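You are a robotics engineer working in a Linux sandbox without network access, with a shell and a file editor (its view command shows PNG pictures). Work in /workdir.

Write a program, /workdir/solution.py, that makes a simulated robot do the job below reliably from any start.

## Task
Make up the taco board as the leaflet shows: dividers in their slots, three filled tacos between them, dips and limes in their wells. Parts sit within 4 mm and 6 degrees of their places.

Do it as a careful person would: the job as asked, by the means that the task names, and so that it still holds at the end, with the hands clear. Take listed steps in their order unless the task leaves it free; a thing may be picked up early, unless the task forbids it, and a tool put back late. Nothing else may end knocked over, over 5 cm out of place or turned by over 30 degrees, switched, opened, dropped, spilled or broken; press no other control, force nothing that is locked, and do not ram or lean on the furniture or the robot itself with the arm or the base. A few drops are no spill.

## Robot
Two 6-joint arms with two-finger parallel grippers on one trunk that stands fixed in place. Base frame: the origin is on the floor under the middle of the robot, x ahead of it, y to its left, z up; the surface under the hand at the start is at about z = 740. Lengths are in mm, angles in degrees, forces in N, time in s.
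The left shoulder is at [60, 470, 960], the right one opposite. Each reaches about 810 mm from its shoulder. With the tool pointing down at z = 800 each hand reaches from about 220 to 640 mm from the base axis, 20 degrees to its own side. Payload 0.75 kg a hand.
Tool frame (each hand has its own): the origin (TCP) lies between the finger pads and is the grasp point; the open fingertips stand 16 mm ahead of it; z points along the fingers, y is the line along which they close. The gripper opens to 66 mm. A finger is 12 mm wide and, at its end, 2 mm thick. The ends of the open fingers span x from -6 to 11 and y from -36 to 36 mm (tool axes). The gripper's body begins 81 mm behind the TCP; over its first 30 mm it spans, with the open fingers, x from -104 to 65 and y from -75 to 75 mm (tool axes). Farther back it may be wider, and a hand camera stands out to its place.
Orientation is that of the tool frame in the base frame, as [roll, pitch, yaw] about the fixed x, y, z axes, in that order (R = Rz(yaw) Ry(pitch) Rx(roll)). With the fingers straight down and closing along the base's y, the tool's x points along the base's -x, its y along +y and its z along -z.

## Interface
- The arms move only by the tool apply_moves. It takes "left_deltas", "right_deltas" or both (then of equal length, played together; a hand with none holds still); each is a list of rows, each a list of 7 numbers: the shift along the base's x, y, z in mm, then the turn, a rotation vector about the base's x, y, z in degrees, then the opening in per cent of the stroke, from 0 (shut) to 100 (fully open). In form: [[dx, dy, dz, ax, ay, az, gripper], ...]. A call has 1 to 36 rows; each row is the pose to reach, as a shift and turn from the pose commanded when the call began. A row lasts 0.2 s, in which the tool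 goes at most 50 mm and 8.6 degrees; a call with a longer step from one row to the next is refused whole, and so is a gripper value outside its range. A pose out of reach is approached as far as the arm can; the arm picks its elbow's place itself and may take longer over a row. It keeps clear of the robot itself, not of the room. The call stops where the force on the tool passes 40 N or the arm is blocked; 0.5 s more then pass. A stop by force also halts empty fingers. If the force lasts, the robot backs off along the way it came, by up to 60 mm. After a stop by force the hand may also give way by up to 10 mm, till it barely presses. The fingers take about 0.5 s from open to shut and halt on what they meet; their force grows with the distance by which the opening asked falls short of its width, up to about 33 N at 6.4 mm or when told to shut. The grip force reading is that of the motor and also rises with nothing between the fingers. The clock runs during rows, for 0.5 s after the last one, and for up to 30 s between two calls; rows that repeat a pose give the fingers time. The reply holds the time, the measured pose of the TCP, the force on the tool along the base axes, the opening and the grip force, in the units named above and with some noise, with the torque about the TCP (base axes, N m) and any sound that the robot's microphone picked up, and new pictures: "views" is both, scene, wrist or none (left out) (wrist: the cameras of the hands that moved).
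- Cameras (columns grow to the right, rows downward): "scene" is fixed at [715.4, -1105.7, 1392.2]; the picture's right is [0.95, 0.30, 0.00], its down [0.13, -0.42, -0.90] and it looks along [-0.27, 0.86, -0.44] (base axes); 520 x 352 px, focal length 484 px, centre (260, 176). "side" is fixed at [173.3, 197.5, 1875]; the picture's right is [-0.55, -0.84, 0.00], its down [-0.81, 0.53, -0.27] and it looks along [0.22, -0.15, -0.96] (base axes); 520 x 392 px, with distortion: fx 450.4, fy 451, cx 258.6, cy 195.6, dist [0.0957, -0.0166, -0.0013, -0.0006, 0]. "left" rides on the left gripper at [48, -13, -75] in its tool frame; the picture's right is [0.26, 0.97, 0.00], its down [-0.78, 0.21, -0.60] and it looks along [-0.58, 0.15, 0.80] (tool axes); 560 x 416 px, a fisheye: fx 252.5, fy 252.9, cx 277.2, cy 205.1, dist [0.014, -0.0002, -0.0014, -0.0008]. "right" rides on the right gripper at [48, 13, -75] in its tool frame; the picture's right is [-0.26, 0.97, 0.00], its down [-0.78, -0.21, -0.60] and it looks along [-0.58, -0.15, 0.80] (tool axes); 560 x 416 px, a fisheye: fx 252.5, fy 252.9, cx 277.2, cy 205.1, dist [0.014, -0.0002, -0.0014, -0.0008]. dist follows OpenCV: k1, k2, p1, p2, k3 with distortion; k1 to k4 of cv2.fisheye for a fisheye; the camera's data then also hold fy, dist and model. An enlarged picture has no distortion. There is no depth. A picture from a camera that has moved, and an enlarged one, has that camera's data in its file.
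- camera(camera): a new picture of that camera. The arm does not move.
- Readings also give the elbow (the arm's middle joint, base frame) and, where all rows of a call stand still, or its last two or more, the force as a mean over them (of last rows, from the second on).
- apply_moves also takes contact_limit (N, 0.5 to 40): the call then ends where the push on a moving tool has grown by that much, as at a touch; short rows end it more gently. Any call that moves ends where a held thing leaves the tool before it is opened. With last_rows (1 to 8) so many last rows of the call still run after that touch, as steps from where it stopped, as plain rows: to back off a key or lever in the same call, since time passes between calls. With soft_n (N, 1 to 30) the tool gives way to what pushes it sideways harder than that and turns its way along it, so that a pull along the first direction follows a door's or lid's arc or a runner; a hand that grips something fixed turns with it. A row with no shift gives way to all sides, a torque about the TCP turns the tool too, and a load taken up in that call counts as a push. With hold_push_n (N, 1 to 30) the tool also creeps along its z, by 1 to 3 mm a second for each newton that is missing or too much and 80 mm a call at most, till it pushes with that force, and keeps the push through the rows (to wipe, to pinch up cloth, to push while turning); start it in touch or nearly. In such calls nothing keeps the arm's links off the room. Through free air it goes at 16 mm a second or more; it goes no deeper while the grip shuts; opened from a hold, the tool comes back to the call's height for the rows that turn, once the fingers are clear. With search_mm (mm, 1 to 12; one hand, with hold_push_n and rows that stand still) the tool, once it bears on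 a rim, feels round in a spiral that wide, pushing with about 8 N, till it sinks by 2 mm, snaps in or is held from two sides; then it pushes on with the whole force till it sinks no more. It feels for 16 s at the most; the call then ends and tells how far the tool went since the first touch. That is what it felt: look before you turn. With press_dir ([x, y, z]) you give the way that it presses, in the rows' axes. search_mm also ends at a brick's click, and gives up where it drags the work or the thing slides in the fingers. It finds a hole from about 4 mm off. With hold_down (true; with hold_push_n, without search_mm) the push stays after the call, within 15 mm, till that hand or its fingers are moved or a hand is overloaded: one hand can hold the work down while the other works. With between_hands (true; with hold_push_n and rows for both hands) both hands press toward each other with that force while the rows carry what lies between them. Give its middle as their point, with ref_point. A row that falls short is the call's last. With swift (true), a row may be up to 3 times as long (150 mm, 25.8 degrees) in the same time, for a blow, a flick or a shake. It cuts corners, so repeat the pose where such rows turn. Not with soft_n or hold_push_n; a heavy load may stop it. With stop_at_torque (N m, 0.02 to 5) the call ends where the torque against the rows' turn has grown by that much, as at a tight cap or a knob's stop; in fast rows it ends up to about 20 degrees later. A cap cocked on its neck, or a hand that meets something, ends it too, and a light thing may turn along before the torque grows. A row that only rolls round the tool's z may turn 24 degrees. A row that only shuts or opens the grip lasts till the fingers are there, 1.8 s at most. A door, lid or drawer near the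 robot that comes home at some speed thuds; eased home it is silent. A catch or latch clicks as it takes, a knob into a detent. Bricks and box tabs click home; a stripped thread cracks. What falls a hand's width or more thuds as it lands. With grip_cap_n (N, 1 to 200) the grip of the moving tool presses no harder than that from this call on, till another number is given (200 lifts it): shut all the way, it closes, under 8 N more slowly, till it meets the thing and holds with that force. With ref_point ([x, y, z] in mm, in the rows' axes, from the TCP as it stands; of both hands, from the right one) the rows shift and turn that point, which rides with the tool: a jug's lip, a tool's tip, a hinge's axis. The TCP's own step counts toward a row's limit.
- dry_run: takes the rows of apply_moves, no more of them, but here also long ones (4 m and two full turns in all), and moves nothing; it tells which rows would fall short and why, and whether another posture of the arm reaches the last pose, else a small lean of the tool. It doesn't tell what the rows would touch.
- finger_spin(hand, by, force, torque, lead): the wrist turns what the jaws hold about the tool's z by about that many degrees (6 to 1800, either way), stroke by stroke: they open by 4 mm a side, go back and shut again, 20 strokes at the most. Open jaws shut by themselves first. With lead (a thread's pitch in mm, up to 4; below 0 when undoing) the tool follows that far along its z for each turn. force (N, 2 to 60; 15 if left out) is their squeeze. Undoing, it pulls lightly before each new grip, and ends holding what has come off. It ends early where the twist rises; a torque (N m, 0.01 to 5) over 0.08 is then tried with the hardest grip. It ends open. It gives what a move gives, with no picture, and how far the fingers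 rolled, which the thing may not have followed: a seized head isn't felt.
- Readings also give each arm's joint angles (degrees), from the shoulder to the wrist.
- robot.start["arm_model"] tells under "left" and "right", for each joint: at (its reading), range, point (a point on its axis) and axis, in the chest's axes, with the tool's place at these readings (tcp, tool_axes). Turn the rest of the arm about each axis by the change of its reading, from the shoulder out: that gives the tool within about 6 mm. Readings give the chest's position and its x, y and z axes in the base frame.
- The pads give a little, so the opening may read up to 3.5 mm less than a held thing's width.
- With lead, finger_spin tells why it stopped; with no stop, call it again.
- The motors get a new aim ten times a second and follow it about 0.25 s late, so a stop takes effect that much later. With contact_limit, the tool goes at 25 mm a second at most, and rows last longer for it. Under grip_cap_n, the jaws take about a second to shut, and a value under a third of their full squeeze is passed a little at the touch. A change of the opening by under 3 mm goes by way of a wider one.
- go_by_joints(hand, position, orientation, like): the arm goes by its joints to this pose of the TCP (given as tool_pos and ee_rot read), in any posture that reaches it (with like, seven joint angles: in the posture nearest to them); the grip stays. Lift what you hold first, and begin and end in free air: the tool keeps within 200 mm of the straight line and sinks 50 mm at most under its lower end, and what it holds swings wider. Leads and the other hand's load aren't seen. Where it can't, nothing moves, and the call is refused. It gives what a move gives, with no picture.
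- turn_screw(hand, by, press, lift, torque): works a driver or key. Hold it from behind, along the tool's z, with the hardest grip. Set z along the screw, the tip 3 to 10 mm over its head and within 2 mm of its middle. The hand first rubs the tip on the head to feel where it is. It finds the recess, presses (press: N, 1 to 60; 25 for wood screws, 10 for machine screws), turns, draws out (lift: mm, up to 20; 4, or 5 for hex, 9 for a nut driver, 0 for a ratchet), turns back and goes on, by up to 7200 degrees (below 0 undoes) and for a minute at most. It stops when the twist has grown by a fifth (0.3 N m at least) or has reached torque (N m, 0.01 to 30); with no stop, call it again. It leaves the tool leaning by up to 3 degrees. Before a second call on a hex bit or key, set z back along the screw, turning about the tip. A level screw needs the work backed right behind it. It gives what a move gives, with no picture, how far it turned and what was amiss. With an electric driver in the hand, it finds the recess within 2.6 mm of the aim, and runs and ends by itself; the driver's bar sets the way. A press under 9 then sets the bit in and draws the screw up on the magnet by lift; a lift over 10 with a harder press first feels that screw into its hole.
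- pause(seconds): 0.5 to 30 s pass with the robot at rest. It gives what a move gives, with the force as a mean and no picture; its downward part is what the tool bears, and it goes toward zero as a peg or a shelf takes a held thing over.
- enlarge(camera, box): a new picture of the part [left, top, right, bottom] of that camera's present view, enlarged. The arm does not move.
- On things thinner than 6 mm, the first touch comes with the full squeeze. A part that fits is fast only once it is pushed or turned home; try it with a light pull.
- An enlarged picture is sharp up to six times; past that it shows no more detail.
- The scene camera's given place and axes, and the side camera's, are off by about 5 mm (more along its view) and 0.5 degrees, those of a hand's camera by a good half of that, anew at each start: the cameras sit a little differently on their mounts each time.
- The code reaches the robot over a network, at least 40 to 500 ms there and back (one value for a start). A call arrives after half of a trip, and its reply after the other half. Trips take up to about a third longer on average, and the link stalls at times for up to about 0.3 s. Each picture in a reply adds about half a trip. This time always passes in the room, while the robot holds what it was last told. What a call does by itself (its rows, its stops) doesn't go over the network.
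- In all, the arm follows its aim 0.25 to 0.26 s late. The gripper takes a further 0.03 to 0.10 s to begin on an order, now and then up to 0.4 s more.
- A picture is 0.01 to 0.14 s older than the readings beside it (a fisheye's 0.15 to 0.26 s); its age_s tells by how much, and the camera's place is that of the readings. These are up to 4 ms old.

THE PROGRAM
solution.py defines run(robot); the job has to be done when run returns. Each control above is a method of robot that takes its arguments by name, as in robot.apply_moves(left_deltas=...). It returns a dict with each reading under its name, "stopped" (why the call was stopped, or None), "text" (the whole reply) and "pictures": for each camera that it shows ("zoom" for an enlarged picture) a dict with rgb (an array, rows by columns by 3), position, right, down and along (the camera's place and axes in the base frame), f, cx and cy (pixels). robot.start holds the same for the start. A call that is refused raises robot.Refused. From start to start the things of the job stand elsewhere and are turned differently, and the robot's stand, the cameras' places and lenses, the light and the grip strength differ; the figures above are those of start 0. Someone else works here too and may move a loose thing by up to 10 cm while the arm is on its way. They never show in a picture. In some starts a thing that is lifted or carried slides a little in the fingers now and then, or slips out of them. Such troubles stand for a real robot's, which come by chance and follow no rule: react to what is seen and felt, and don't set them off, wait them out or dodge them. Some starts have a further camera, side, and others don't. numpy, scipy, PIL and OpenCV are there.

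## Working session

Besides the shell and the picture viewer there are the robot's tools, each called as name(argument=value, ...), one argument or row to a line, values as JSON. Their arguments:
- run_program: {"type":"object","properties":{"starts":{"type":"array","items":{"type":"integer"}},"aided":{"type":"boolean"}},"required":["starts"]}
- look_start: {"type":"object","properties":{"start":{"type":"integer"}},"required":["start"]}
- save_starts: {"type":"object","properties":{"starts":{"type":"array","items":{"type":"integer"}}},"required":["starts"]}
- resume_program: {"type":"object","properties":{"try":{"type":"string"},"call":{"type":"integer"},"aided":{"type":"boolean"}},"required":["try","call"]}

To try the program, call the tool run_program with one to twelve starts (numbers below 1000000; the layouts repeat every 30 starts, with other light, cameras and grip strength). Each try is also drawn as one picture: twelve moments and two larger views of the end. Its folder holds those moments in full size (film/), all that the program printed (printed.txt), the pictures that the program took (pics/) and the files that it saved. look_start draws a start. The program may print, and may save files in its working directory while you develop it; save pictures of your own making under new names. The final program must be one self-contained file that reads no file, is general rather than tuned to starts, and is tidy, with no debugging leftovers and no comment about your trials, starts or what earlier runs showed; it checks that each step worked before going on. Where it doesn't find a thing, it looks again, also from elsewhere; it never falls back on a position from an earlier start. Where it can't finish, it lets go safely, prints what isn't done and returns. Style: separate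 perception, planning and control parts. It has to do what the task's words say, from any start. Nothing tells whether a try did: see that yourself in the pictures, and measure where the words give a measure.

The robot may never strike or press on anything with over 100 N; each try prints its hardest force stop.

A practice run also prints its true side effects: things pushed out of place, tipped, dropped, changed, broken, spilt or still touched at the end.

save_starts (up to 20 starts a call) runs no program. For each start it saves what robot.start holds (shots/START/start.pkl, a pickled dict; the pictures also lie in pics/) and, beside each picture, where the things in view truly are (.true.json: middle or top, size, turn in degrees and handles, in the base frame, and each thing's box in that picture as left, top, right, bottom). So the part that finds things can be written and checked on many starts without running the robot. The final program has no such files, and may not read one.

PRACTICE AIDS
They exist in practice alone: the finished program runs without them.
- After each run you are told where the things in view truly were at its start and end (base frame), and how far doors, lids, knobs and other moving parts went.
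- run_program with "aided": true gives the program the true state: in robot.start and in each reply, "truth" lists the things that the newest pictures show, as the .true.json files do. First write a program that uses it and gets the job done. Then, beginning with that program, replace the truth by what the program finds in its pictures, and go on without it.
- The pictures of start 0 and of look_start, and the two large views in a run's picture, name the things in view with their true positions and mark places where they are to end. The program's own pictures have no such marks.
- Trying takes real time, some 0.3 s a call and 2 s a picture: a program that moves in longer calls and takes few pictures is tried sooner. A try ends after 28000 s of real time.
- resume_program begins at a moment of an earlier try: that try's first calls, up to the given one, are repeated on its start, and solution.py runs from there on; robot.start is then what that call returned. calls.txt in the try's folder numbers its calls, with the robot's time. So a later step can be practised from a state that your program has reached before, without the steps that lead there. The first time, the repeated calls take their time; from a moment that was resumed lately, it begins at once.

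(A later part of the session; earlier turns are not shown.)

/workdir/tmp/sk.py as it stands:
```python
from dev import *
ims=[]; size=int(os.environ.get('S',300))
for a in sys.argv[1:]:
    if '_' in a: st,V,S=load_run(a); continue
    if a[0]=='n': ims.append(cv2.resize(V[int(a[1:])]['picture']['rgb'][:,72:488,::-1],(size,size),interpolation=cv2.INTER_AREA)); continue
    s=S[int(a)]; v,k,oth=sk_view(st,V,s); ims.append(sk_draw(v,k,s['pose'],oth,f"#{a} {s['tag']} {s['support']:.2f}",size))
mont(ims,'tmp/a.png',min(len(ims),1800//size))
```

run_program(
  starts=[33,49,91,90,57,34],
  aided=true,
)

```text
start 33: the program ran to its end; ended at 1489 s after 412 calls; force stops 1, the hardest at 45 N; side effects: tb topping1 broken; picture: runs/013_start33/film.png
truly, at the start (base frame, mm): taco board middle [413.0, 101.0, 752.0], turned -84.0 degrees; taco divider middle [341.0, 505.0, 766.0], turned 102.0 degrees; taco divider middle [309.0, 458.0, 766.0], turned -90.0 degrees; taco divider middle [333.0, 395.0, 766.0], turned 79.0 degrees; taco divider middle [309.0, 338.0, 766.0], turned -90.0 degrees; stand-up shell middle [469.0, 513.0, 774.0], turned -90.0 degrees; taco meat portion middle [656.0, -209.0, 750.0], turned -25.0 degrees; cheese stick middle [320.0, -124.0, 750.0], turned -100.0 degrees; tomato slice middle [236.0, 199.0, 746.0], turned -167.0 degrees; stand-up shell middle [469.0, 428.0, 774.0], turned -90.0 degrees; taco meat portion middle [525.0, -315.0, 754.0], turned 0.0 degrees; cheese stick middle [379.0, -184.0, 750.0], turned -90.0 degrees; avocado slice middle [404.0, -418.0, 746.0], turned 44.0 degrees; stand-up shell middle [446.0, 331.0, 774.0], turned -92.0 degrees; taco meat portion middle [497.0, -240.0, 754.0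], turned -90.0 degrees; cheese stick middle [379.0, -240.0, 750.0], turned -90.0 degrees
truly, at the end (base frame, mm): taco board middle [413.0, 100.0, 752.0], turned -84.0 degrees; taco divider middle [439.0, 171.0, 776.0], turned 96.0 degrees; taco divider middle [445.0, 103.0, 776.0], turned -84.0 degrees; taco divider middle [432.0, 238.0, 776.0], turned 96.0 degrees; taco divider middle [452.0, 35.0, 776.0], turned -84.0 degrees; stand-up shell middle [435.0, 206.0, 794.0], turned -84.0 degrees; taco meat portion middle [446.0, 66.0, 777.0], turned -84.0 degrees; cheese stick middle [434.0, 205.0, 793.0], turned -83.0 degrees; tomato slice middle [444.0, 68.0, 805.0], turned -80.0 degrees; stand-up shell middle [445.0, 136.0, 794.0], turned -84.0 degrees; taco meat portion middle [444.0, 136.0, 777.0], turned -84.0 degrees; cheese stick middle [449.0, 69.0, 793.0], turned -83.0 degrees; avocado slice middle [327.0, 20.0, 770.0], turned 157.0 degrees; stand-up shell middle [452.0, 68.0, 794.0], turned -84.0 degrees; taco meat portion middle [435.0, 207.0, 777.0], turned 97.0 degrees; cheese stick middle [443.0, 139.0, 793.0], turned -84.0 degrees

start 49: the program ran to its end; ended at 1212 s after 318 calls; force stops 0; side effects: tb topping0 broken; picture: runs/013_start49/film.png
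truly, at the start (base frame, mm): taco board middle [429.0, 100.0, 752.0], turned -93.0 degrees; taco divider middle [359.0, 518.0, 766.0], turned -90.0 degrees; taco divider middle [359.0, 458.0, 766.0], turned -90.0 degrees; taco divider middle [359.0, 398.0, 766.0], turned -90.0 degrees; taco divider middle [359.0, 338.0, 766.0], turned -90.0 degrees; stand-up shell middle [480.0, 527.0, 774.0], turned -90.0 degrees; taco meat portion middle [562.0, -113.0, 754.0], turned 101.0 degrees; cheese stick middle [547.0, -181.0, 750.0], turned -90.0 degrees; tomato slice middle [271.0, 50.0, 746.0], turned -23.0 degrees; stand-up shell middle [584.0, 494.0, 774.0], turned 4.0 degrees; taco meat portion middle [710.0, -181.0, 750.0], turned 24.0 degrees; cheese stick middle [429.0, -184.0, 750.0], turned -90.0 degrees; avocado slice middle [340.0, -139.0, 750.0], turned 174.0 degrees; stand-up shell middle [497.0, 341.0, 774.0], turned 55.0 degrees; taco meat portion middle [541.0, -280.0, 754.0], turned 2.0 degrees; cheese stick middle [429.0, -240.0, 750.0], turned -90.0 degrees
truly, at the end (base frame, mm): taco board middle [429.0, 100.0, 752.0], turned -93.0 degrees; taco divider middle [462.0, 98.0, 776.0], turned -93.0 degrees; taco divider middle [470.0, 234.0, 776.0], turned -94.0 degrees; taco divider middle [467.0, 166.0, 776.0], turned -93.0 degrees; taco divider middle [458.0, 30.0, 776.0], turned -94.0 degrees; stand-up shell middle [469.0, 200.0, 794.0], turned -93.0 degrees; taco meat portion middle [465.0, 132.0, 777.0], turned -93.0 degrees; cheese stick middle [467.0, 200.0, 793.0], turned -93.0 degrees; tomato slice middle [469.0, 200.0, 805.0], turned -95.0 degrees; stand-up shell middle [460.0, 65.0, 794.0], turned -93.0 degrees; taco meat portion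 middle [460.0, 67.0, 777.0], turned -93.0 degrees; cheese stick middle [465.0, 132.0, 793.0], turned -93.0 degrees; avocado slice middle [458.0, 135.0, 805.0], turned -92.0 degrees; stand-up shell middle [465.0, 132.0, 794.0], turned 87.0 degrees; taco meat portion middle [465.0, 201.0, 777.0], turned -93.0 degrees; cheese stick middle [459.0, 66.0, 793.0], turned -92.0 degrees

start 91: the program ran to its end; ended at 1149 s after 391 calls; force stops 0; side effects: none; picture: runs/013_start91/film.png
truly, at the start (base frame, mm): taco board middle [388.0, 161.0, 752.0], turned -91.0 degrees; taco divider middle [309.0, 568.0, 766.0], turned -90.0 degrees; taco divider middle [318.0, 510.0, 766.0], turned 83.0 degrees; taco divider middle [309.0, 448.0, 766.0], turned -90.0 degrees; taco divider middle [309.0, 388.0, 766.0], turned -90.0 degrees; stand-up shell middle [311.0, 662.0, 770.0], turned 99.0 degrees; taco meat portion middle [553.0, 126.0, 750.0], turned 175.0 degrees; cheese stick middle [217.0, 18.0, 746.0], turned 147.0 degrees; tomato slice middle [239.0, 266.0, 746.0], turned 17.0 degrees; stand-up shell middle [469.0, 478.0, 774.0], turned -90.0 degrees; taco meat portion middle [497.0, -134.0, 754.0], turned -90.0 degrees; cheese stick middle [379.0, -134.0, 750.0], turned -90.0 degrees; avocado slice middle [284.0, -95.0, 750.0], turned -154.0 degrees; stand-up shell middle [469.0, 393.0, 774.0], turned -90.0 degrees; taco meat portion middle [535.0, -233.0, 754.0], turned -26.0 degrees; cheese stick middle [379.0, -190.0, 750.0], turned -90.0 degrees
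truly, at the end (base frame, mm): taco board middle [388.0, 161.0, 752.0], turned -91.0 degrees; taco divider middle [420.0, 92.0, 776.0], turned -91.0 degrees; taco divider middle [421.0, 160.0, 776.0], turned 88.0 degrees; taco divider middle [422.0, 228.0, 776.0], turned -91.0 degrees; taco divider middle [423.0, 296.0, 776.0], turned -91.0 degrees; stand-up shell middle [421.0, 126.0, 794.0], turned 90.0 degrees; taco meat portion middle [422.0, 262.0, 777.0], turned -90.0 degrees; cheese stick middle [217.0, 18.0, 746.0], turned 147.0 degrees; tomato slice middle [239.0, 266.0, 746.0], turned 17.0 degrees; stand-up shell middle [424.0, 262.0, 794.0], turned -91.0 degrees; taco meat portion middle [420.0, 126.0, 777.0], turned -91.0 degrees; cheese stick middle [379.0, -134.0, 750.0], turned -90.0 degrees; avocado slice middle [284.0, -95.0, 750.0], turned -154.0 degrees; stand-up shell middle [424.0, 193.0, 794.0], turned -91.0 degrees; taco meat portion middle [421.0, 194.0, 777.0], turned -91.0 degrees; cheese stick middle [379.0, -190.0, 750.0], turned -90.0 degrees

start 90: the program ran to its end; ended at 1033 s after 325 calls; force stops 0; side effects: tb topping2 broken; picture: runs/013_start90/film.png
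truly, at the start (base frame, mm): taco board middle [451.0, 95.0, 752.0], turned -89.0 degrees; taco divider middle [359.0, 518.0, 766.0], turned -90.0 degrees; taco divider middle [359.0, 458.0, 766.0], turned -90.0 degrees; taco divider middle [359.0, 398.0, 766.0], turned -90.0 degrees; taco divider middle [359.0, 338.0, 766.0], turned -90.0 degrees; stand-up shell middle [546.0, 505.0, 774.0], turned 86.0 degrees; taco meat portion middle [547.0, -128.0, 754.0], turned -90.0 degrees; cheese stick middle [310.0, 13.0, 746.0], turned 180.0 degrees; tomato slice middle [608.0, 63.0, 746.0], turned 175.0 degrees; stand-up shell middle [519.0, 428.0, 774.0], turned -90.0 degrees; taco meat portion middle [547.0, -184.0, 754.0], turned -90.0 degrees; cheese stick middle [381.0, -184.0, 750.0], turned 111.0 degrees; avocado slice middle [258.0, -74.0, 746.0], turned -9.0 degrees; stand-up shell middle [519.0, 343.0, 774.0], turned -90.0 degrees; taco meat portion middle [547.0, -240.0, 754.0], turned -90.0 degrees; cheese stick middle [406.0, -309.0, 750.0], turned 27.0 degrees
truly, at the end (base frame, mm): taco board middle [451.0, 94.0, 752.0], turned -89.0 degrees; taco divider middle [484.0, 96.0, 776.0], turned -89.0 degrees; taco divider middle [481.0, 231.0, 776.0], turned -89.0 degrees; taco divider middle [482.0, 164.0, 776.0], turned -89.0 degrees; taco divider middle [485.0, 28.0, 776.0], turned -89.0 degrees; stand-up shell middle [484.0, 197.0, 794.0], turned 91.0 degrees; taco meat portion middle [480.0, 198.0, 777.0], turned 91.0 degrees; cheese stick middle [484.0, 197.0, 793.0], turned -89.0 degrees; tomato slice middle [608.0, 63.0, 746.0], turned 175.0 degrees; stand-up shell middle [486.0, 128.0, 794.0], turned -87.0 degrees; taco meat portion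 middle [485.0, 130.0, 777.0], turned 93.0 degrees; cheese stick middle [485.0, 130.0, 793.0], turned 93.0 degrees; avocado slice middle [485.0, 129.0, 805.0], turned -90.0 degrees; stand-up shell middle [487.0, 62.0, 794.0], turned -88.0 degrees; taco meat portion middle [482.0, 61.0, 777.0], turned -89.0 degrees; cheese stick middle [484.0, 61.0, 793.0], turned 91.0 degrees

start 57: the program ran to its end; ended at 1129 s after 276 calls; force stops 0; side effects: none; picture: runs/013_start57/film.png
truly, at the start (base frame, mm): taco board middle [415.0, 148.0, 752.0], turned -93.0 degrees; taco divider middle [309.0, 568.0, 766.0], turned -90.0 degrees; taco divider middle [309.0, 508.0, 766.0], turned -90.0 degrees; taco divider middle [295.0, 444.0, 766.0], turned 144.0 degrees; taco divider middle [309.0, 388.0, 766.0], turned -90.0 degrees; stand-up shell middle [469.0, 563.0, 774.0], turned -90.0 degrees; taco meat portion middle [473.0, -232.0, 754.0], turned 94.0 degrees; cheese stick middle [234.0, 152.0, 746.0], turned -113.0 degrees; tomato slice middle [237.0, 76.0, 746.0], turned -104.0 degrees; stand-up shell middle [479.0, 462.0, 774.0], turned 93.0 degrees; taco meat portion middle [497.0, -134.0, 754.0], turned -90.0 degrees; cheese stick middle [238.0, -5.0, 746.0], turned 83.0 degrees; avocado slice middle [396.0, -198.0, 750.0], turned -180.0 degrees; stand-up shell middle [469.0, 393.0, 774.0], turned -90.0 degrees; taco meat portion middle [497.0, -190.0, 754.0], turned -90.0 degrees; cheese stick middle [198.0, -170.0, 746.0], turned -179.0 degrees
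truly, at the end (base frame, mm): taco board middle [415.0, 148.0, 752.0], turned -93.0 degrees; taco divider middle [451.0, 213.0, 776.0], turned -93.0 degrees; taco divider middle [454.0, 282.0, 781.0], turned -94.0 degrees; taco divider middle [443.0, 78.0, 776.0], turned 86.0 degrees; taco divider middle [447.0, 146.0, 776.0], turned -93.0 degrees; stand-up shell middle [456.0, 247.0, 794.0], turned -93.0 degrees; taco meat portion middle [455.0, 249.0, 777.0], turned 87.0 degrees; cheese stick middle [234.0, 152.0, 746.0], turned -113.0 degrees; tomato slice middle [237.0, 76.0, 746.0], turned -104.0 degrees; stand-up shell middle [450.0, 180.0, 794.0], turned 87.0 degrees; taco meat portion middle [443.0, 112.0, 777.0], turned -97.0 degrees; cheese stick middle [238.0, -5.0, 746.0], turned 83.0 degrees; avocado slice middle [396.0, -198.0, 750.0], turned -180.0 degrees; stand-up shell middle [444.0, 111.0, 794.0], turned -96.0 degrees; taco meat portion middle [450.0, 181.0, 777.0], turned -93.0 degrees; cheese stick middle [198.0, -170.0, 746.0], turned -179.0 degrees

start 34: the program ran to its end; ended at 1101 s after 230 calls; force stops 0; side effects: none; picture: runs/013_start34/film.png
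truly, at the start (base frame, mm): taco board middle [507.0, 212.0, 752.0], turned -90.0 degrees; taco divider middle [409.0, 618.0, 766.0], turned -90.0 degrees; taco divider middle [409.0, 558.0, 766.0], turned -90.0 degrees; taco divider middle [409.0, 498.0, 766.0], turned -90.0 degrees; taco divider middle [409.0, 438.0, 766.0], turned -90.0 degrees; stand-up shell middle [569.0, 613.0, 774.0], turned -90.0 degrees; taco meat portion middle [658.0, 62.0, 750.0], turned -179.0 degrees; cheese stick middle [479.0, -28.0, 750.0], turned -90.0 degrees; tomato slice middle [339.0, 144.0, 746.0], turned -168.0 degrees; stand-up shell middle [569.0, 528.0, 774.0], turned -90.0 degrees; taco meat portion middle [614.0, -40.0, 754.0], turned 61.0 degrees; cheese stick middle [479.0, -84.0, 750.0], turned -90.0 degrees; avocado slice middle [379.0, -84.0, 750.0], turned -90.0 degrees; stand-up shell middle [569.0, 443.0, 774.0], turned -90.0 degrees; taco meat portion middle [597.0, -140.0, 754.0], turned -90.0 degrees; cheese stick middle [479.0, -140.0, 750.0], turned -90.0 degrees
truly, at the end (base frame, mm): taco board middle [507.0, 212.0, 752.0], turned -90.0 degrees; taco divider middle [540.0, 143.0, 776.0], turned -90.0 degrees; taco divider middle [540.0, 212.0, 776.0], turned -90.0 degrees; taco divider middle [539.0, 348.0, 776.0], turned -90.0 degrees; taco divider middle [540.0, 280.0, 776.0], turned -90.0 degrees; stand-up shell middle [541.0, 178.0, 794.0], turned -89.0 degrees; taco meat portion middle [658.0, 62.0, 750.0], turned -179.0 degrees; cheese stick middle [479.0, -28.0, 750.0], turned -90.0 degrees; tomato slice middle [339.0, 144.0, 746.0], turned -168.0 degrees; stand-up shell middle [540.0, 245.0, 794.0], turned -90.0 degrees; taco meat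 portion middle [538.0, 315.0, 777.0], turned 91.0 degrees; cheese stick middle [479.0, -84.0, 750.0], turned -90.0 degrees; avocado slice middle [379.0, -84.0, 750.0], turned -90.0 degrees; stand-up shell middle [540.0, 315.0, 794.0], turned -89.0 degrees; taco meat portion middle [589.0, -117.0, 754.0], turned -90.0 degrees; cheese stick middle [479.0, -140.0, 750.0], turned -90.0 degrees
```

```bash
cd /workdir; cat > tmp/ev.sh <<'EOF'
#!/bin/bash
# events of a run: each PRINT/!! with the move it belongs to
for r in "$@"; do for d in runs/$r; do echo "== $d"; awk '/\] move /{m=$0; sub(/ \[[^\[]*\]$/,"",m)} /#[0-9]+ /{k=$0; sub(/^\[[^\]]*\] +/,"",k)} /at grasp|gripped|down|dragged/{k=$0; sub(/^\[[^\]]*\] +/,"",k); g=k} /PRINT|!!|end;/{if(m!=""){print m; m=""}; print "     " $0 " <" ($0 ~ /missed/ ? g : k) ">"}' $d/log.txt | sed -e 's/  */ /g; s/\[ /[/g; s/Looking again: //; s/PRINT //' | cut -c1-${W:-170} | head -${N:-40}; done; done
EOF
chmod +x tmp/ev.sh; N=26 tmp/ev.sh 013_start33 013_start49 013_start90
```

```text
== runs/013_start33
[124 498s] move meat right relay 3.43 38.0 [519.2 -355.3 744. ] [328.8 105.2 764. ] [180. 0. -16.]
 [125 504s] the meat has shifted. <#62 locate meat [6.6 -1.4 0.1 -0. -0. 0.1] 0.42 0.79 0.8>
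[125 504s] move meat right relay 3.44 38.0 [520.7 -348.7 744.1] [328.8 105.2 764. ] [180. 0. -16.]
 [126 508s] the meat has shifted. <#63 locate meat [8.2 -0.3 0.2 -0. 0. -0. ] 0.39 0.76 0.96>
[126 508s] move meat right relay 3.44 38.0 [521. -340.5 744.3] [328.8 105.2 764. ] [180. 0. -16.]
 [127 513s] the meat has shifted. <#64 locate meat [10. 0. 0.1 -0. 0. 0.2] 0.44 0.85 0.95>
[127 513s] move meat right relay 3.45 38.0 [521.1 -330.5 744.4] [328.8 105.2 764. ] [180. 0. -16.]
 [128 517s] the meat has shifted. <#65 locate meat [7.1 -0.1 -0. -0. 0. -0.2] 0.46 0.95 0.98>
[193 773s] move tomato slice left final 6.4 34.0 [473.9 -133.5 744. ] [438.6 197.1 798.3] [180. 0. -46.]
 [263 1005s] the tomato slice does not go down into its place. <PRINT Looking again: the tomato slice does not go down into its place.>
[263 1005s] move tomato slice left final 8.51 39.0 [239.4 191.9 740. ] [439. 198.5 798.4] [-0. 0. 24.]
 [265 1009s] the tomato slice is not where it was expected. <#158 locate tomato slice [0. 0. 0. 0. 0. 0.] 0.0 0.0 0.0>
 [269 1018s] !! stopped in row 6 (left hand): the force on the tool passed its limit at 45 N (the readings are from after the stop) (hand on the robot's body); the comman
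 [270 1020s] Starting over: the left arm was stopped on its way. <#158 locate tomato slice [0. 0. 0. 0. 0. 0.] 0.0 0.0 0.0>
[284 1085s] move tomato slice left final 1.39 39.0 [331. 181.3 764. ] [439. 198.5 798.4] [-0. 0. 0.]
 [292 1115s] the fingers missed the tomato slice. <gripped 17.7>
[292 1115s] move tomato slice left final 1.41 39.0 [332.1 177.4 763.7] [439. 198.5 798.4] [-0. 0. 0.]
 [298 1132s] the fingers missed the tomato slice. <gripped 17.7>
[298 1132s] move tomato slice left final 1.51 39.0 [331.9 177.8 763.4] [439. 198.5 798.4] [-0. 0. 0.]
 [304 1148s] the fingers missed the tomato slice. <gripped 18.0>
[304 1148s] move tomato slice left final 1.76 39.0 [333.1 176.2 763. ] [439. 198.5 798.4] [-0. 0. 0.]
 [313 1179s] the tomato slice has slid in the fingers. <#167 held-slid tomato slice [5.9 -0.2 -11.4 0. -2. -1. ] 0.42 0.69 0.6>
[313 1179s] move tomato slice left final 1.77 39.0 [333.7 175.8 763. ] [439. 198.5 798.4] [-0. 0. 0.]
 [319 1196s] the fingers missed the tomato slice. <gripped 17.9>
[339 1266s] move avocado slice left final 1.23 39.0 [338.8 9.9 764.1] [446.3 128.6 798.2] [-0. 0. 0.]
 [345 1287s] the fingers missed the avocado slice. <gripped 15.9>
== runs/013_start49
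[64 279s] move shell left final 0.25 65.0 [483. 533.7 744. ] [475.6 204.1 764.2] [-0. 0. -8.]
 [70 302s] the shell is not where it was expected. <#30 locate shell [3.9 0.9 -0. 0. -0. 0.6] 0.08 -0.0 1.0>
[90 370s] move shell left final 0.5 65.0 [587.4 484.8 744. ] [468.7 68.3 764.3] [-0. 0. -8.]
 [91 376s] the shell has shifted. <#45 locate shell [12.1 1.7 -0.3 0. -0. 8.2] 0.34 0.82 1.0>
[150 606s] move meat right relay 8.77 55.0 [691.4 -224.9 739. ] [352.5 128.2 764. ] [-145. 8. -36.]
 [151 616s] the meat is not where it was expected. <#79 locate meat [-0.6 1.7 -0.5 -0. -0. 1.2] 0.26 0.8 1.0>
[252 1006s] move tomato slice right relay 1.76 39.0 [429.5 -445.4 740. ] [359.7 32. 764.3] [-0. 0. -8.]
 [258 1025s] the fingers missed the tomato slice. <gripped 17.9>
[258 1025s] move tomato slice right relay 1.76 39.0 [429.9 -446.3 740. ] [359.7 32. 764.3] [-0. 0. -8.]
 [264 1043s] the fingers missed the tomato slice. <gripped 17.5>
[264 1043s] move tomato slice right relay 1.77 39.0 [431.3 -445.5 739.8] [359.7 32. 764.3] [-0. 0. -8.]
 [270 1061s] the fingers missed the tomato slice. <gripped 17.7>
[270 1061s] move tomato slice right relay 1.89 39.0 [430.2 -446.4 739.4] [359.7 32. 764.3] [-0. 0. -8.]
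 [276 1078s] the fingers missed the tomato slice. <gripped 17.3>
[276 1078s] move tomato slice right relay 2.14 39.0 [430.6 -446.4 739. ] [359.7 32. 764.3] [-0. 0. -8.]
 [282 1095s] the fingers missed the tomato slice. <gripped 18.0>
[282 1095s] move tomato slice right relay 2.5 39.0 [430.6 -450.2 738.6] [359.7 32. 764.3] [-0. 0. -8.]
 [289 1115s] the fingers missed the tomato slice. <gripped 17.7>
[299 1152s] move tomato slice left final 1.17 39.0 [359.3 32.2 764.4] [468.7 68.6 798.3] [-0. 0. 0.]
 [305 1172s] the fingers missed the tomato slice. <gripped 17.6>
[305 1172s] move tomato slice left final 1.17 39.0 [359.4 33.1 764.3] [468.7 68.6 798.3] [-0. 0. 0.]
 [311 1189s] the fingers missed the tomato slice. <gripped 17.9>
[311 1189s] move tomato slice left final 1.17 39.0 [358.6 34.1 764.1] [468.7 68.6 798.3] [-0. 0. 0.]
 [317 1206s] the fingers missed the tomato slice. <gripped 17.5>
 [318 1212s] Not in place: tomato slice, lime, lime, salsa dip, cream dip. <#166 locate tomato slice [0.3 1.9 -0.1 0. -0. 0.2] 0.49 0.85 1.0>
 [318 1212s] end; wall 1481.84 cpu 72.52 <#166 locate tomato slice [0.3 1.9 -0.1 0. -0. 0.2] 0.49 0.85 1.0>
== runs/013_start90
[93 346s] move meat right relay 3.41 38.0 [552.3 -179.2 744. ] [368.4 116.5 764.8] [-0. 0. -24.]
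 [99 362s] the meat is not where it was expected. <#51 locate meat [-7.3 3.9 -0. -0. 0. 0.6] 0.15 -0.11 0.98>
[196 697s] move tomato slice left final 1.05 39.0 [369.4 7.4 764.2] [484.6 200.9 798. ] [-0. 0. -8.]
 [202 717s] the fingers missed the tomato slice. <gripped 16.3>
[202 717s] move tomato slice left final 1.05 39.0 [368.6 3.8 764.1] [484.6 200.9 798. ] [-0. 0. -8.]
 [209 734s] the fingers missed the tomato slice. <gripped 16.3>
[209 734s] move tomato slice left final 1.04 39.0 [367.3 4.5 764. ] [484.6 200.9 798. ] [-0. 0. -8.]
 [215 749s] the fingers missed the tomato slice. <gripped 15.4>
[215 749s] move tomato slice left final 1.05 39.0 [364.9 5. 763.9] [484.6 200.9 798. ] [-0. 0. -8.]
 [221 764s] the fingers missed the tomato slice. <gripped 16.2>
[221 764s] move tomato slice left final 1.05 39.0 [363.1 6.2 763.8] [484.6 200.9 798. ] [-0. 0. 0.]
 [227 779s] the fingers missed the tomato slice. <gripped 15.8>
[227 779s] move tomato slice left final 1.04 39.0 [361.6 7.4 763.9] [484.6 200.9 798. ] [-0. 0. -8.]
 [233 794s] the fingers missed the tomato slice. <gripped 15.6>
[233 794s] move tomato slice left final 1.04 39.0 [360.5 7.8 763.8] [484.6 200.9 798. ] [-0. 0. 0.]
 [239 810s] the fingers missed the tomato slice. <gripped 15.7>
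[239 810s] move tomato slice left final 1.03 39.0 [358.9 8.8 763.9] [484.6 200.9 798. ] [-0. 0. 0.]
 [245 824s] the fingers missed the tomato slice. <gripped 16.1>
[245 824s] move tomato slice left final 1.02 39.0 [356.6 9.8 763.9] [484.6 200.9 798. ] [-0. 0. 0.]
 [251 838s] the fingers missed the tomato slice. <gripped 15.8>
[262 870s] move tomato slice left final 1.41 39.0 [354.4 10.9 763.9] [488.9 65.4 798.9] [-0. 0. -8.]
 [268 887s] the fingers missed the tomato slice. <gripped 15.8>
[268 887s] move tomato slice left final 1.59 39.0 [352.4 11.4 763.7] [488.9 65.4 798.9] [-0. 0. -8.]
 [274 902s] the fingers missed the tomato slice. <gripped 15.6>
[274 902s] move tomato slice left final 1.72 39.0 [351.4 11.1 763.5] [488.9 65.4 798.9] [-0. 0. 0.]
 [280 917s] the fingers missed the tomato slice. <gripped 15.7>
```

```bash
cd /workdir && f(){ sed -e 's/  */ /g; s/\[ /[/g' | cut -c1-150; }; for r in 33 49 90; do echo == $r; awk '/\] move /{on=($0~/slice/)} on' runs/013_start$r/log.txt | grep -v -e "board board" -e "locate shell" -e settle | head -32 | f; done
```

```text
== 33
[193 773s] move tomato slice left final 6.4 34.0 [473.9 -133.5 744. ] [438.6 197.1 798.3] [180. 0. -46.] [-2.2 0. 6.7]
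[194 780s] #117 locate tomato slice [-1.3 1.3 0.4 -0. 0. -0.9] 0.48 0.88 1.0
[196 785s] at grasp [-0.2 -0.4 1.8] [-0.1 -0.1 0.2]
[197 788s] gripped 18.7
[199 798s] carried [-5.6 -12.4 82.1] 17.4
[199 798s] #118 held tomato slice [-1.3 0.2 0. 0. 0.1 0.1] 0.38 0.74 0.41
[200 800s] #121 held tomato slice [-0.6 0.6 0.1 -0. -0.1 0.1] 0.46 0.71 0.39
[203 803s] above [-12.2 -16.7 125.9] [1.9 4.4 11.1] drop 18.0
[204 804s] #124 held tomato slice [0.1 0.4 0. 0. 0.1 0.2] 0.48 0.67 0.41
[207 808s] above [-18.6 -17.3 144.4] [3. 5.8 13.4] drop 19.5
[208 809s] #127 held tomato slice [0.2 0.1 0.1 -0. 0.1 -0.2] 0.47 0.65 0.41
[211 812s] above [-21.8 -21. 160.8] [3.8 7.1 15.1] drop 20.25
[212 814s] #130 held tomato slice [0.5 0.5 0.1 0. 0.1 0.1] 0.45 0.68 0.42
[215 817s] above [-25.8 -21.8 174.5] [4.5 7.9 17.2] drop 20.25
[217 819s] #133 held tomato slice [0.8 0.6 0.2 0. 0.2 0.3] 0.49 0.6 0.42
[220 823s] above [-30.2 -24. 189.1] [5.8 9.3 19.3] drop 22.5
[222 826s] #136 held tomato slice [0.1 0.5 0. 0. 0.1 -0.2] 0.5 0.58 0.44
[225 830s] above [-31.1 -29.4 204.8] [6.8 11.3 23.1] drop 22.5
[227 834s] #139 held tomato slice [0.3 0.3 0.1 0. 0.1 -0.3] 0.51 0.54 0.45
[232 840s] above [-46.3 -47.3 237.5] [9.3 19.6 34.6] drop 23.25
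[234 846s] #142 held tomato slice [-0.9 -0.3 -0.6 0. -0.1 -0.4] 0.48 0.61 0.44
[237 866s] above [-29.2 -52.6 65.7] [11.6 21.1 33.7] drop 22.5
[239 876s] #145 held tomato slice [-0.6 -0.1 -0.4 0. 0.1 -0.2] 0.48 0.63 0.45
[242 895s] above [-29.9 -52.8 65.6] [11.6 21.3 33.7] drop 21.75
[244 905s] #148 held tomato slice [-0.1 0.2 -0.2 0. 0. -0.1] 0.43 0.6 0.45
[247 925s] above [-28.5 -52.8 67. ] [12. 21.3 33.9] drop 21.75
[249 934s] #151 held tomato slice [-0.2 -0.3 -0.1 0.1 -0.1 -0.2] 0.49 0.62 0.46
[252 954s] above [-29.3 -52.3 65.8] [11.6 21.1 34.1] drop 21.0
[254 963s] #154 held tomato slice [0.4 0.2 -0.1 0. 0.1 0.1] 0.45 0.59 0.46
[257 983s] above [-28.8 -52.7 65.5] [11.6 21.2 33.8] drop 21.0
[259 992s] carried [-65.7 165.9 96.1] 17.2
[259 992s] #157 held tomato slice [-1.8 0.6 -0.4 -0. -0.2 -0.1] 0.46 0.5 0.46
== 49
[230 924s] move tomato slice left final 1.36 39.0 [279.9 51.2 740. ] [475.4 204.1 798.2] [-0. 0. 0.] [0. 0. 4.]
[231 930s] #128 locate tomato slice [1.1 0.3 0.1 -0. 0. -0.4] 0.61 0.93 1.0
[233 935s] at grasp [-0.1 0.9 -0.8] [0.2 -0.2 0.4]
[234 938s] gripped 18.4
[235 946s] carried [0.4 0.2 0.9] 15.4
[235 946s] #129 held-slid tomato slice [-3.3 1.1 5.8 -0.1 -1.9 1.6] 0.28 0.5 0.59
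[236 950s] #132 held tomato slice [-0. -0.2 -0.1 0. -0. 0.2] 0.28 0.57 0.59
[237 952s] above [-0.3 -0.4 1. ] [-0.1 -0. -0.2] drop 18.75
[239 959s] #136 locate tomato slice [3.1 -1.7 -0.1 -0. 0. -1.7] 0.47 0.65 1.0
[239 959s] RESULT tomato slice [2.7 -1.3 -0.7 -1.7]
[239 959s] move avocado slice left final 2.54 39.0 [350.7 -135.2 744. ] [471.8 136.2 798.7] [-0. 0. -30.] [1.5 0. 5.7]
[240 966s] #137 locate avocado slice [2.9 2.6 0.3 0. -0. 0.3] 0.49 0.86 1.0
[242 971s] at grasp [0.2 -0.2 0.5] [-0.1 -0.1 0. ]
[243 974s] gripped 18.5
[245 984s] carried [0.9 0.3 0.9] 18.1
[245 984s] #138 held-slid avocado slice [6.5 -0.3 -3.5 -0. -1.3 -1.6] 0.47 0.71 0.57
[246 988s] #141 held avocado slice [-1. 0. 0.6 0. -0.1 0.2] 0.46 0.73 0.56
[249 994s] above [-0.2 1. 0. ] [0.3 0.1 -0.1] drop 10.5
[251 1000s] #145 locate avocado slice [-4.8 2.1 0. -0. -0. 1.6] 0.49 0.79 1.0
[251 1000s] RESULT avocado slice [-4.8 2.3 0.5 1.8]
[252 1006s] move tomato slice right relay 1.76 39.0 [429.5 -445.4 740. ] [359.7 32. 764.3] [-0. 0. -8.] [0.4 0. 4.4]
[253 1010s] #146 locate tomato slice [-2.1 -0.7 0.2 0. 0. 0.4] 0.51 0.93 1.0
[255 1015s] at grasp [1.3 -0.3 -0.4] [-0. 0.1 0.1]
[256 1019s] gripped 17.9
[258 1025s] #147 locate tomato slice [2.4 -0.2 -0.1 0. 0. -0.2] 0.42 0.94 1.0
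[258 1025s] PRINT Looking again: the fingers missed the tomato slice.
[258 1025s] move tomato slice right relay 1.76 39.0 [429.9 -446.3 740. ] [359.7 32. 764.3] [-0. 0. -8.] [0.4 0. 4.4]
[259 1028s] #148 locate tomato slice [-1.2 0. 0. 0. -0. -0.1] 0.43 0.94 1.0
[261 1034s] at grasp [1.2 -0. -0. ] [-0. -0.2 0.3]
[262 1037s] gripped 17.5
[264 1043s] #149 locate tomato slice [2.6 0.5 -0.2 0. 0. 0.6] 0.44 0.94 1.0
[264 1043s] PRINT Looking again: the fingers missed the tomato slice.
== 90
[187 665s] move tomato slice right relay 1.55 39.0 [492.5 -325.8 744. ] [371.3 7.5 764.1] [180. 0. -8.] [-0.4 0. 4.4]
[188 671s] #115 locate tomato slice [-3.7 -2. 0.3 -0. 0. 0.1] 0.5 0.89 1.0
[190 675s] at grasp [-0.9 -0.6 -0.7] [-0.2 0. 0.1]
[191 677s] gripped 18.9
[192 684s] carried [0. 0.2 1.6] 15.6
[192 684s] #116 held tomato slice [0.5 -0.5 1.3 0. 0.1 0. ] 0.23 0.51 0.53
[195 691s] #117 locate tomato slice [0.9 -1.4 0.1 -0. 0. -0.7] 0.36 0.52 1.0
[196 697s] move tomato slice left final 1.05 39.0 [369.4 7.4 764.2] [484.6 200.9 798. ] [-0. 0. -8.] [0.4 0. 4.4]
[197 704s] #118 locate tomato slice [3.5 2.6 -0. -0. 0. 1.2] 0.44 0.91 1.0
[199 708s] at grasp [-0.2 0. 0.1] [0.1 0. -0.1]
[200 711s] gripped 16.3
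[202 717s] #119 locate tomato slice [0. -1.6 -0. -0. 0. 1.1] 0.46 0.92 1.0
[202 717s] PRINT Looking again: the fingers missed the tomato slice.
[202 717s] move tomato slice left final 1.05 39.0 [368.6 3.8 764.1] [484.6 200.9 798. ] [-0. 0. -8.] [0.4 0. 4.4]
[203 719s] #120 locate tomato slice [-0. 0. -0. -0. 0. -0.1] 0.46 0.92 1.0
[206 725s] at grasp [0.3 -0.2 1.2] [0.2 -0.1 0.2]
[207 727s] gripped 16.3
[209 734s] #121 locate tomato slice [-0. -1.5 -0.1 -0. 0. 0.7] 0.44 0.88 1.0
[209 734s] PRINT Looking again: the fingers missed the tomato slice.
[209 734s] move tomato slice left final 1.04 39.0 [367.3 4.5 764. ] [484.6 200.9 798. ] [-0. 0. -8.] [0.4 0. 4.4]
[210 736s] #122 locate tomato slice [0.2 -0.1 -0.1 -0. 0. -0.1] 0.48 0.87 1.0
[212 740s] at grasp [-0.2 -0. 1.4] [0.1 0.2 -0. ]
[213 743s] gripped 15.4
[215 749s] #123 locate tomato slice [0.4 -2.2 -0. -0. 0. 0.6] 0.44 0.9 1.0
[215 749s] PRINT Looking again: the fingers missed the tomato slice.
[215 749s] move tomato slice left final 1.05 39.0 [364.9 5. 763.9] [484.6 200.9 798. ] [-0. 0. -8.] [0.4 0. 4.4]
[216 751s] #124 locate tomato slice [-0.4 -0.2 -0.1 -0. 0. 0.1] 0.44 0.89 1.0
[218 756s] at grasp [-0.2 -0.3 0.6] [0.2 -0.2 -0.3]
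[219 758s] gripped 16.2
[221 764s] #125 locate tomato slice [0.2 -2. -0. -0. 0. 0.2] 0.44 0.89 1.0
[221 764s] PRINT Looking again: the fingers missed the tomato slice.
[221 764s] move tomato slice left final 1.05 39.0 [363.1 6.2 763.8] [484.6 200.9 798. ] [-0. 0. 0.] [0. 0. 4.]
```

```bash
cd /workdir && export OMP_NUM_THREADS=1 && S=360 python3 tmp/sk.py 013_start49 128 129 136 137 138 141 145 146 013_start90 116 118 013_start33 117 118 62 64 65
```

```text
(no output)
```

View /workdir/tmp/a.png

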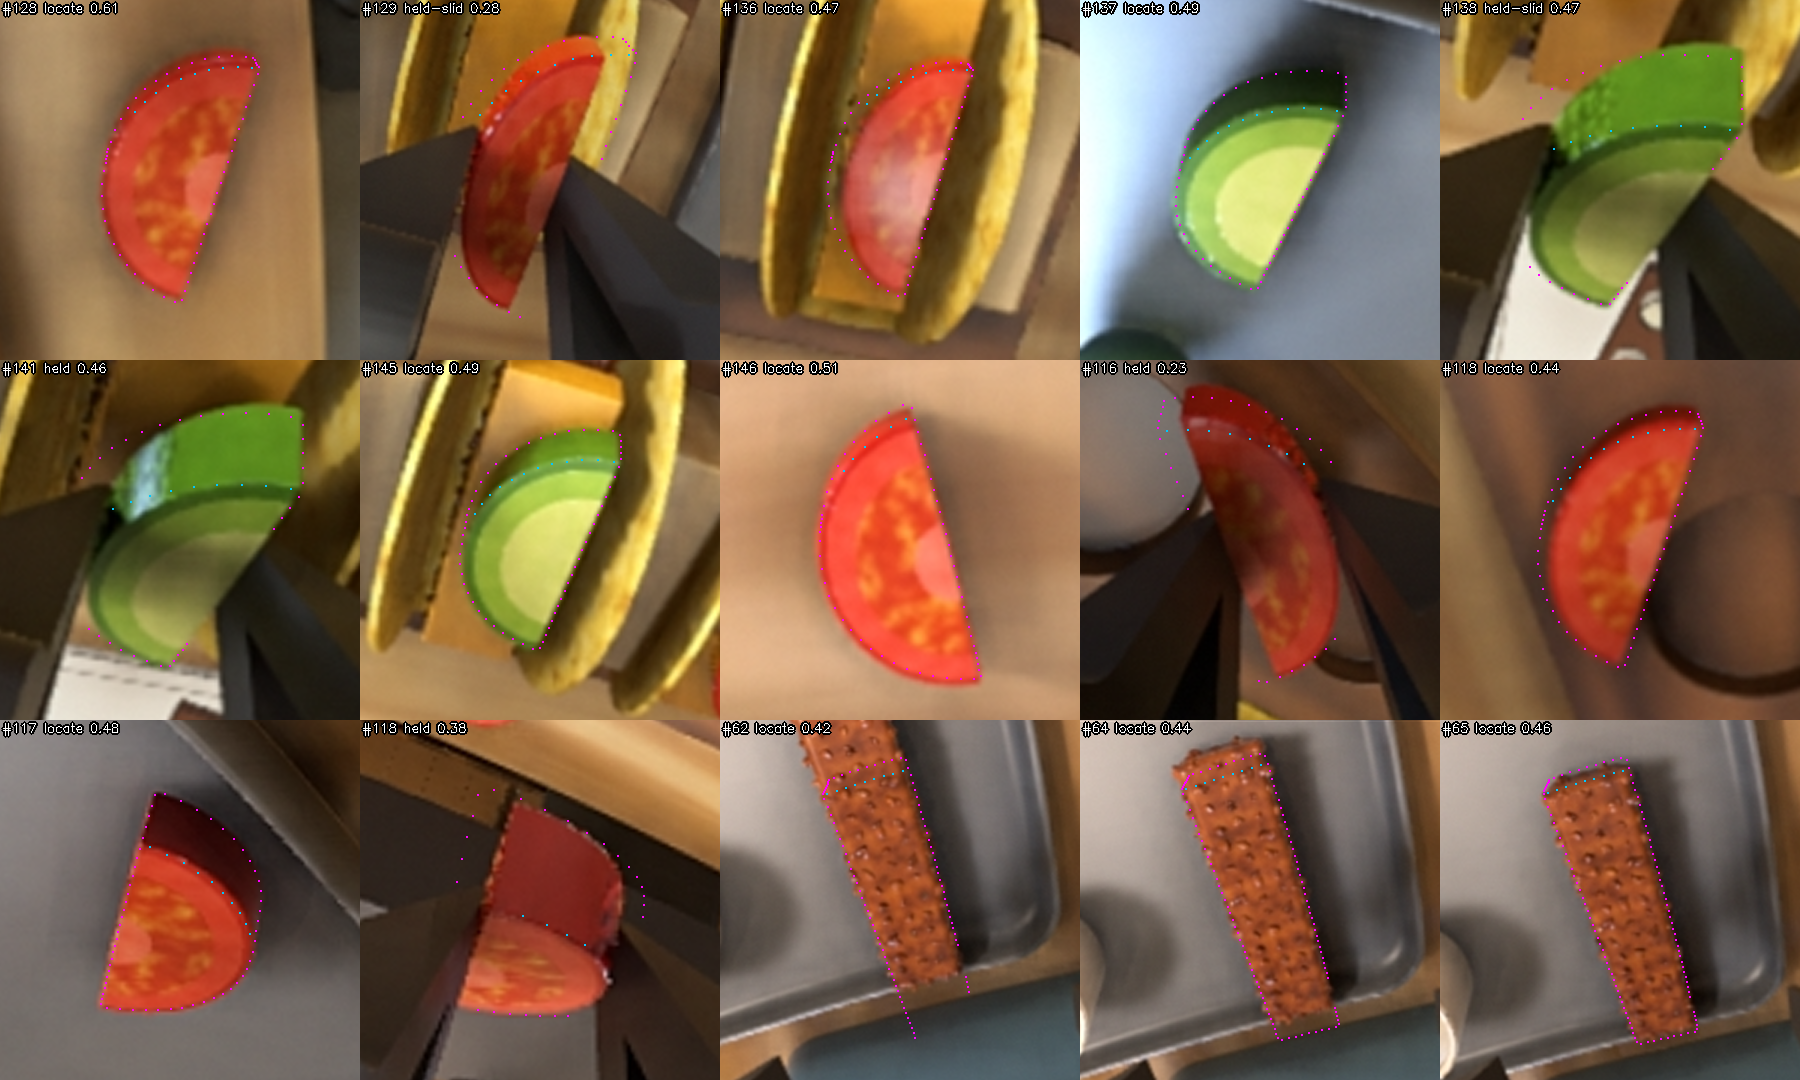

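```bash
cd /workdir && N=22 tmp/ev.sh 013_start91 013_start57 013_start34; grep -h '!!' runs/013_start33/log.txt | cut -c1-400 | head -3
```

```text
== runs/013_start91
[150 536s] move cheese left final 2.92 33.0 [215.1 18. 740. ] [421.4 263.7 786.9] [180. 0. -16.]
 [158 559s] the fingers missed the cheese. <at grasp [3.3 0.3 22.6] [0.6 -0.7 -0.2]>
[158 559s] move cheese left final 2.54 33.0 [216.2 16.7 740.5] [421.4 263.7 786.9] [180. 0. -16.]
 [166 579s] the fingers missed the cheese. <at grasp [2. 1.3 20.5] [0.1 -0.4 -0.1]>
[166 579s] move cheese left final 2.43 33.0 [216.3 17. 740.8] [421.4 263.7 786.9] [180. 0. -16.]
 [174 599s] the fingers missed the cheese. <at grasp [2.1 3.4 17.2] [-0.1 -0.1 0.1]>
[174 599s] move cheese left final 2.38 33.0 [216.2 16.8 741.1] [421.4 263.7 786.9] [180. 0. -16.]
 [182 619s] the fingers missed the cheese. <at grasp [3.2 4.2 19.1] [-0.3 0.1 0.2]>
[182 619s] move cheese left final 2.37 33.0 [216.3 16.9 741.3] [421.4 263.7 786.9] [180. 0. -16.]
 [190 639s] the fingers missed the cheese. <at grasp [3.6 2.3 19.3] [0. -0.2 -0.1]>
[190 639s] move cheese left final 2.37 33.0 [216.1 16.8 741.6] [421.4 263.7 786.9] [180. 0. -16.]
 [198 659s] the fingers missed the cheese. <at grasp [2.8 3.5 20. ] [-0.1 0.1 0.1]>
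[198 659s] move cheese left final 2.37 33.0 [216.5 17. 741.4] [421.4 263.7 786.9] [180. 0. -16.]
 [206 680s] the fingers missed the cheese. <at grasp [1.5 4.1 19.6] [-0.1 -0.1 0.2]>
[206 680s] move cheese left final 2.37 33.0 [216.3 17. 741.5] [421.4 263.7 786.9] [180. 0. -16.]
 [214 700s] the fingers missed the cheese. <at grasp [2.7 3.6 18.8] [-0.1 -0.1 0.1]>
[214 700s] move cheese left final 2.37 33.0 [216.3 17.1 741.6] [421.4 263.7 786.9] [180. 0. -16.]
 [222 720s] the fingers missed the cheese. <at grasp [2.3 2.8 20.6] [0.1 -0.2 -0.2]>
[222 720s] move cheese left final 2.37 33.0 [216.4 17.1 741.6] [421.4 263.7 786.9] [180. 0. -16.]
 [230 740s] the fingers missed the cheese. <at grasp [3.3 1. 21.1] [0.5 -0.5 -0.2]>
[230 740s] move cheese left final 2.37 33.0 [216.4 16.9 741.6] [420.2 195.7 786.9] [180. 0. -16.]
 [238 760s] the fingers missed the cheese. <at grasp [3.7 1.6 21. ] [0.3 -0.2 0.1]>
== runs/013_start57
[76 315s] move shell left final 0.27 65.0 [471.7 393.4 744. ] [451.4 180.5 763.9] [-0. 0. 0.]
 [77 319s] the shell is not where it was expected. <#36 locate shell [-1.7 -7.5 0.1 0. -0. 3.1] 0.13 0.27 1.0>
[98 394s] move meat right relay 3.02 38.0 [473.8 -233.4 744. ] [406.9 12.6 764.5] [-0. 0. -8.]
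 [99 398s] the meat is not where it was expected. <#51 locate meat [0.6 1.3 0.3 -0. -0. -0.3] 0.33 0.91 1.0>
[146 572s] move meat left final 2.33 38.0 [405.7 13.5 764.6] [447.8 112. 767.4] [-0. 0. -8.]
 [156 605s] the meat is not where it was expected. <#87 locate meat [-1.5 0.7 -0.1 0. 0. -3.6] 0.4 0.21 1.0>
 [276 1129s] Not in place: meat, cheese, cheese, cheese, tomato slice, avocado slice, tomato slice, lime, lime, salsa dip, cream dip. <#87 locate meat [-1.5 0.7 -0.1 0. 0
 [276 1129s] end; wall 1406.28 cpu 88.46 <#87 locate meat [-1.5 0.7 -0.1 0. 0. -3.6] 0.4 0.21 1.0>
== runs/013_start34
[112 414s] move meat right drag 1.52 8.0 [604.2 -139.6 744. ] [582.6 -127.1 744. ] [30. 0. -24.]
 [113 419s] the meat has shifted. <#62 locate meat [-6. 2.3 -0.5 0. 0. 0. ] 0.46 0.76 0.93>
[223 1065s] move meat right drag 1.77 8.0 [578.2 -132.8 742.6] [590.7 -111.2 742.6] [30. 0. -24.]
 [230 1101s] Not in place: meat, meat, cheese, cheese, cheese, tomato slice, avocado slice, tomato slice, lime, lime, salsa dip, cream dip. <#100 locate meat [-0.7 -3. -0
 [230 1101s] end; wall 1564.65 cpu 437.0 <#100 locate meat [-0.7 -3. -0.1 -0. 0. -0. ] 0.56 0.83 0.95>
[269 1018s]   !! stopped in row 6 (left hand): the force on the tool passed its limit at 45 N (the readings are from after the stop) (hand on the robot's body); the commanded pose is now the measured one
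```

```bash
cd /workdir && f(){ sed -e 's/  */ /g; s/\[ /[/g' | cut -c1-170; }; grep -e "move meat" -e dragged -e "found.*meat" runs/013_start34/log.txt | head -14 | f; echo; sed -n '/\] move /,$p' runs/013_start57/log.txt | head -16 | f; grep -A3 -e "move meat right drag" runs/013_start49/log.txt | f; export OMP_NUM_THREADS=1;  S=360 python3 tmp/sk.py 013_start57 n77 36 51 87 n156 013_start49 n70 45 79 013_start90 n99 013_start91 n152; grep -A12 "^\[93 346s\] move" runs/013_start90/log.txt | f;  grep -A16 "^\[64 279s\] move" runs/013_start49/log.txt | f
```

```text
[24 113s] found meat [663.4 65.5 740. ] 91.44 1.09
[24 113s] found meat [621.5 -37.2 744. ] 150.51 1.08
[24 113s] found meat [604.2 -139.6 744. ] 0.18 0.99
[95 342s] move meat left relay 7.29 38.0 [621.5 -37.2 744. ] [509.8 103. 764.7] [180. 0. -41.] [30.7 -0. 12.1]
[103 367s] move meat left final 2.5 38.0 [508.4 104.1 764.7] [541.6 317.5 767.8] [180. 0. -16.] [-0.6 0. 10.8]
[112 414s] move meat right drag 1.52 8.0 [604.2 -139.6 744. ] [582.6 -127.1 744. ] [30. 0. -24.] [4.7 2.7 21.4]
[113 419s] move meat right drag 1.48 8.0 [598.2 -137.4 743.5] [576.5 -124.9 743.5] [30. 0. -24.] [4.7 2.7 21.4]
[117 448s] dragged [2.5 -3.4 2.8]
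[119 454s] move meat right drag 1.82 8.0 [578.8 -127.5 743.1] [591.3 -105.9 743.1] [30. 0. -24.] [4.7 2.7 21.4]
[123 483s] dragged [1.8 -2.7 2.7]
[125 488s] move meat right drag 1.53 8.0 [593.4 -108.1 742.8] [580.9 -129.8 742.8] [30. 0. -24.] [4.7 2.7 21.4]
[129 519s] dragged [-0.2 1.4 3.3]
[131 524s] move meat right drag 1.72 8.0 [580.8 -128.8 742.7] [580.8 -103.8 742.7] [30. 0. -24.] [4.7 2.7 21.4]
[135 554s] dragged [3.7 -6.4 3.2]

[27 149s] move divider left final 0.28 32.0 [308.5 507.7 744. ] [459.8 281.2 754. ] [-0. 0. 0.] [0. 0. 22.]
[28 153s] #1 locate divider [1.6 -0.1 -0. -0.1 -0. -0.1] 0.64 0.72 1.0
[30 158s] at grasp [-1.7 -0.4 -0.4] [-0.1 0.3 -0.2]
[31 160s] gripped 17.0
[32 166s] carried [0.9 -0.4 1.3] 17.0
[32 166s] #2 held divider [1.5 -0.3 -0.6 0. 0. 0.1] 0.63 0.38 0.71
[32 166s] #3 board board [-1.4 0.8 -0.2 0. 0. -0.2] 0.51 0.41 0.2
[33 170s] #4 held-slid divider [0.1 -0.1 -4. 0. -0.5 -0. ] 0.69 0.33 0.7
[33 170s] #5 board board [-2. 0.7 -0.5 0. 0. -0.1] 0.53 0.22 0.19
[34 172s] settle [0.1 0. -4.4] [0.5 -0.2 0.6]
[34 172s] above [0.5 -0.2 0.6] [0. -0.5 0.1] drop -0.7
[35 174s] down [0.4 0.4 3.5] [-0.3 -0.3 -0.1]
[37 181s] #6 board board [-1.4 0.4 -0.2 -0. 0. 0. ] 0.5 0.23 0.36
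[37 181s] #7 locate divider [1. -0.5 0.3 -0. -0. -0.7] 0.51 0.39 0.88
[37 181s] RESULT divider [0.6 -0.2 0.2 -0.8]
[37 181s] move divider left final 0.3 32.0 [308.9 567.9 744. ] [453.8 213.9 753.7] [-0. 0. 0.] [0. 0. 22.]
[144 583s] move meat right drag 8.66 8.0 [717.7 -180.6 740. ] [690.2 -228.2 740. ] [-90. 0. -41.] [-0. -4.5 22.9]
[145 589s] #77 locate meat [-1.1 -2.4 -0.3 -0. 0. -0.1] 0.37 0.84 1.0
[147 594s] at grasp [0.2 0.3 1.6] [-0. -0. 0.]
[148 600s] dragged [-1.4 2.9 1.5]
[93 346s] move meat right relay 3.41 38.0 [552.3 -179.2 744. ] [368.4 116.5 764.8] [-0. 0. -24.] [0.8 0. 11.2]
[94 351s] #50 locate meat [0. 0.3 0. -0. 0. 0. ] 0.49 0.95 1.0
[96 355s] at grasp [0.1 -0.7 -0.2] [-0.1 0.1 -0.1]
[97 357s] gripped 0.0
[99 362s] #51 locate meat [-7.3 3.9 -0. -0. 0. 0.6] 0.15 -0.11 0.98
[99 362s] PRINT Looking again: the meat is not where it was expected.
[99 362s] found meat [486.2 -197.2 744. ] 0.44 1.14
[99 362s] move meat right relay 3.45 38.0 [551.9 -123.2 744. ] [368.4 116.5 764.8] [-0. 0. -24.] [0.8 0. 11.2]
[100 368s] #52 locate meat [0.3 0.5 0. -0. 0. 0. ] 0.49 0.94 1.0
[102 373s] at grasp [0.8 -0.7 0.3] [-0.3 -0.2 0.1]
[103 374s] gripped 24.2
[105 384s] carried [-1.4 0.4 0.1] 24.2
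[105 384s] #53 held meat [0.6 0.1 -1.5 -0. -0. -0.6] 0.47 0.56 0.76
[64 279s] move shell left final 0.25 65.0 [483. 533.7 744. ] [475.6 204.1 764.2] [-0. 0. -8.] [1.4 0. 46.4]
[65 285s] #29 locate shell [-0.8 -1.5 -0.5 0. -0. 0.1] 0.56 0.9 1.0
[67 291s] at grasp [-0.7 0.2 -1. ] [0.1 0. 0.3]
[68 296s] gripped 0.0
[70 302s] #30 locate shell [3.9 0.9 -0. 0. -0. 0.6] 0.08 -0.0 1.0
[70 302s] PRINT Looking again: the shell is not where it was expected.
[70 302s] found shell [456.9 458.1 744. ] 171.55 1.23
[70 302s] move shell left final 0.26 65.0 [456.9 458.1 744. ] [475.6 204.1 764.2] [180. 0. 0.] [0. 0. 46.]
[71 307s] #31 locate shell [0.2 -0.8 -0.3 -0. 0. -0.1] 0.58 0.93 1.0
[73 312s] at grasp [0.3 -0.3 0. ] [0. -0.1 0.2]
[74 315s] gripped 49.1
[75 321s] carried [-0.3 -0.3 -0.2] 49.1
[75 321s] #32 held shell [-2.1 -0.9 1.1 -0.1 0.7 -0.2] 0.62 0.93 0.85
[75 321s] #33 board board [-1.2 1.1 0.1 -0. -0. 0.1] 0.62 0.2 0.2
[76 326s] #34 held shell [-0. -0. 0. -0. 0.7 -0. ] 0.61 0.92 0.84
[76 326s] #35 board board [-1.2 1.1 0.3 -0. -0. 0.2] 0.67 0.16 0.15
[77 328s] settle [-0. -0. 1.3] [0. -0.1 0.4]Traceback (most recent call last):
  File "/workdir/tmp/sk.py", line 5, in <module>
    if a[0]=='n': ims.append(cv2.resize(V[int(a[1:])]['picture']['rgb'][:,72:488,::-1],(size,size),interpolation=cv2.INTER_AREA)); continue
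                                        ~^^^^^^^^^^^^
KeyError: 152
```

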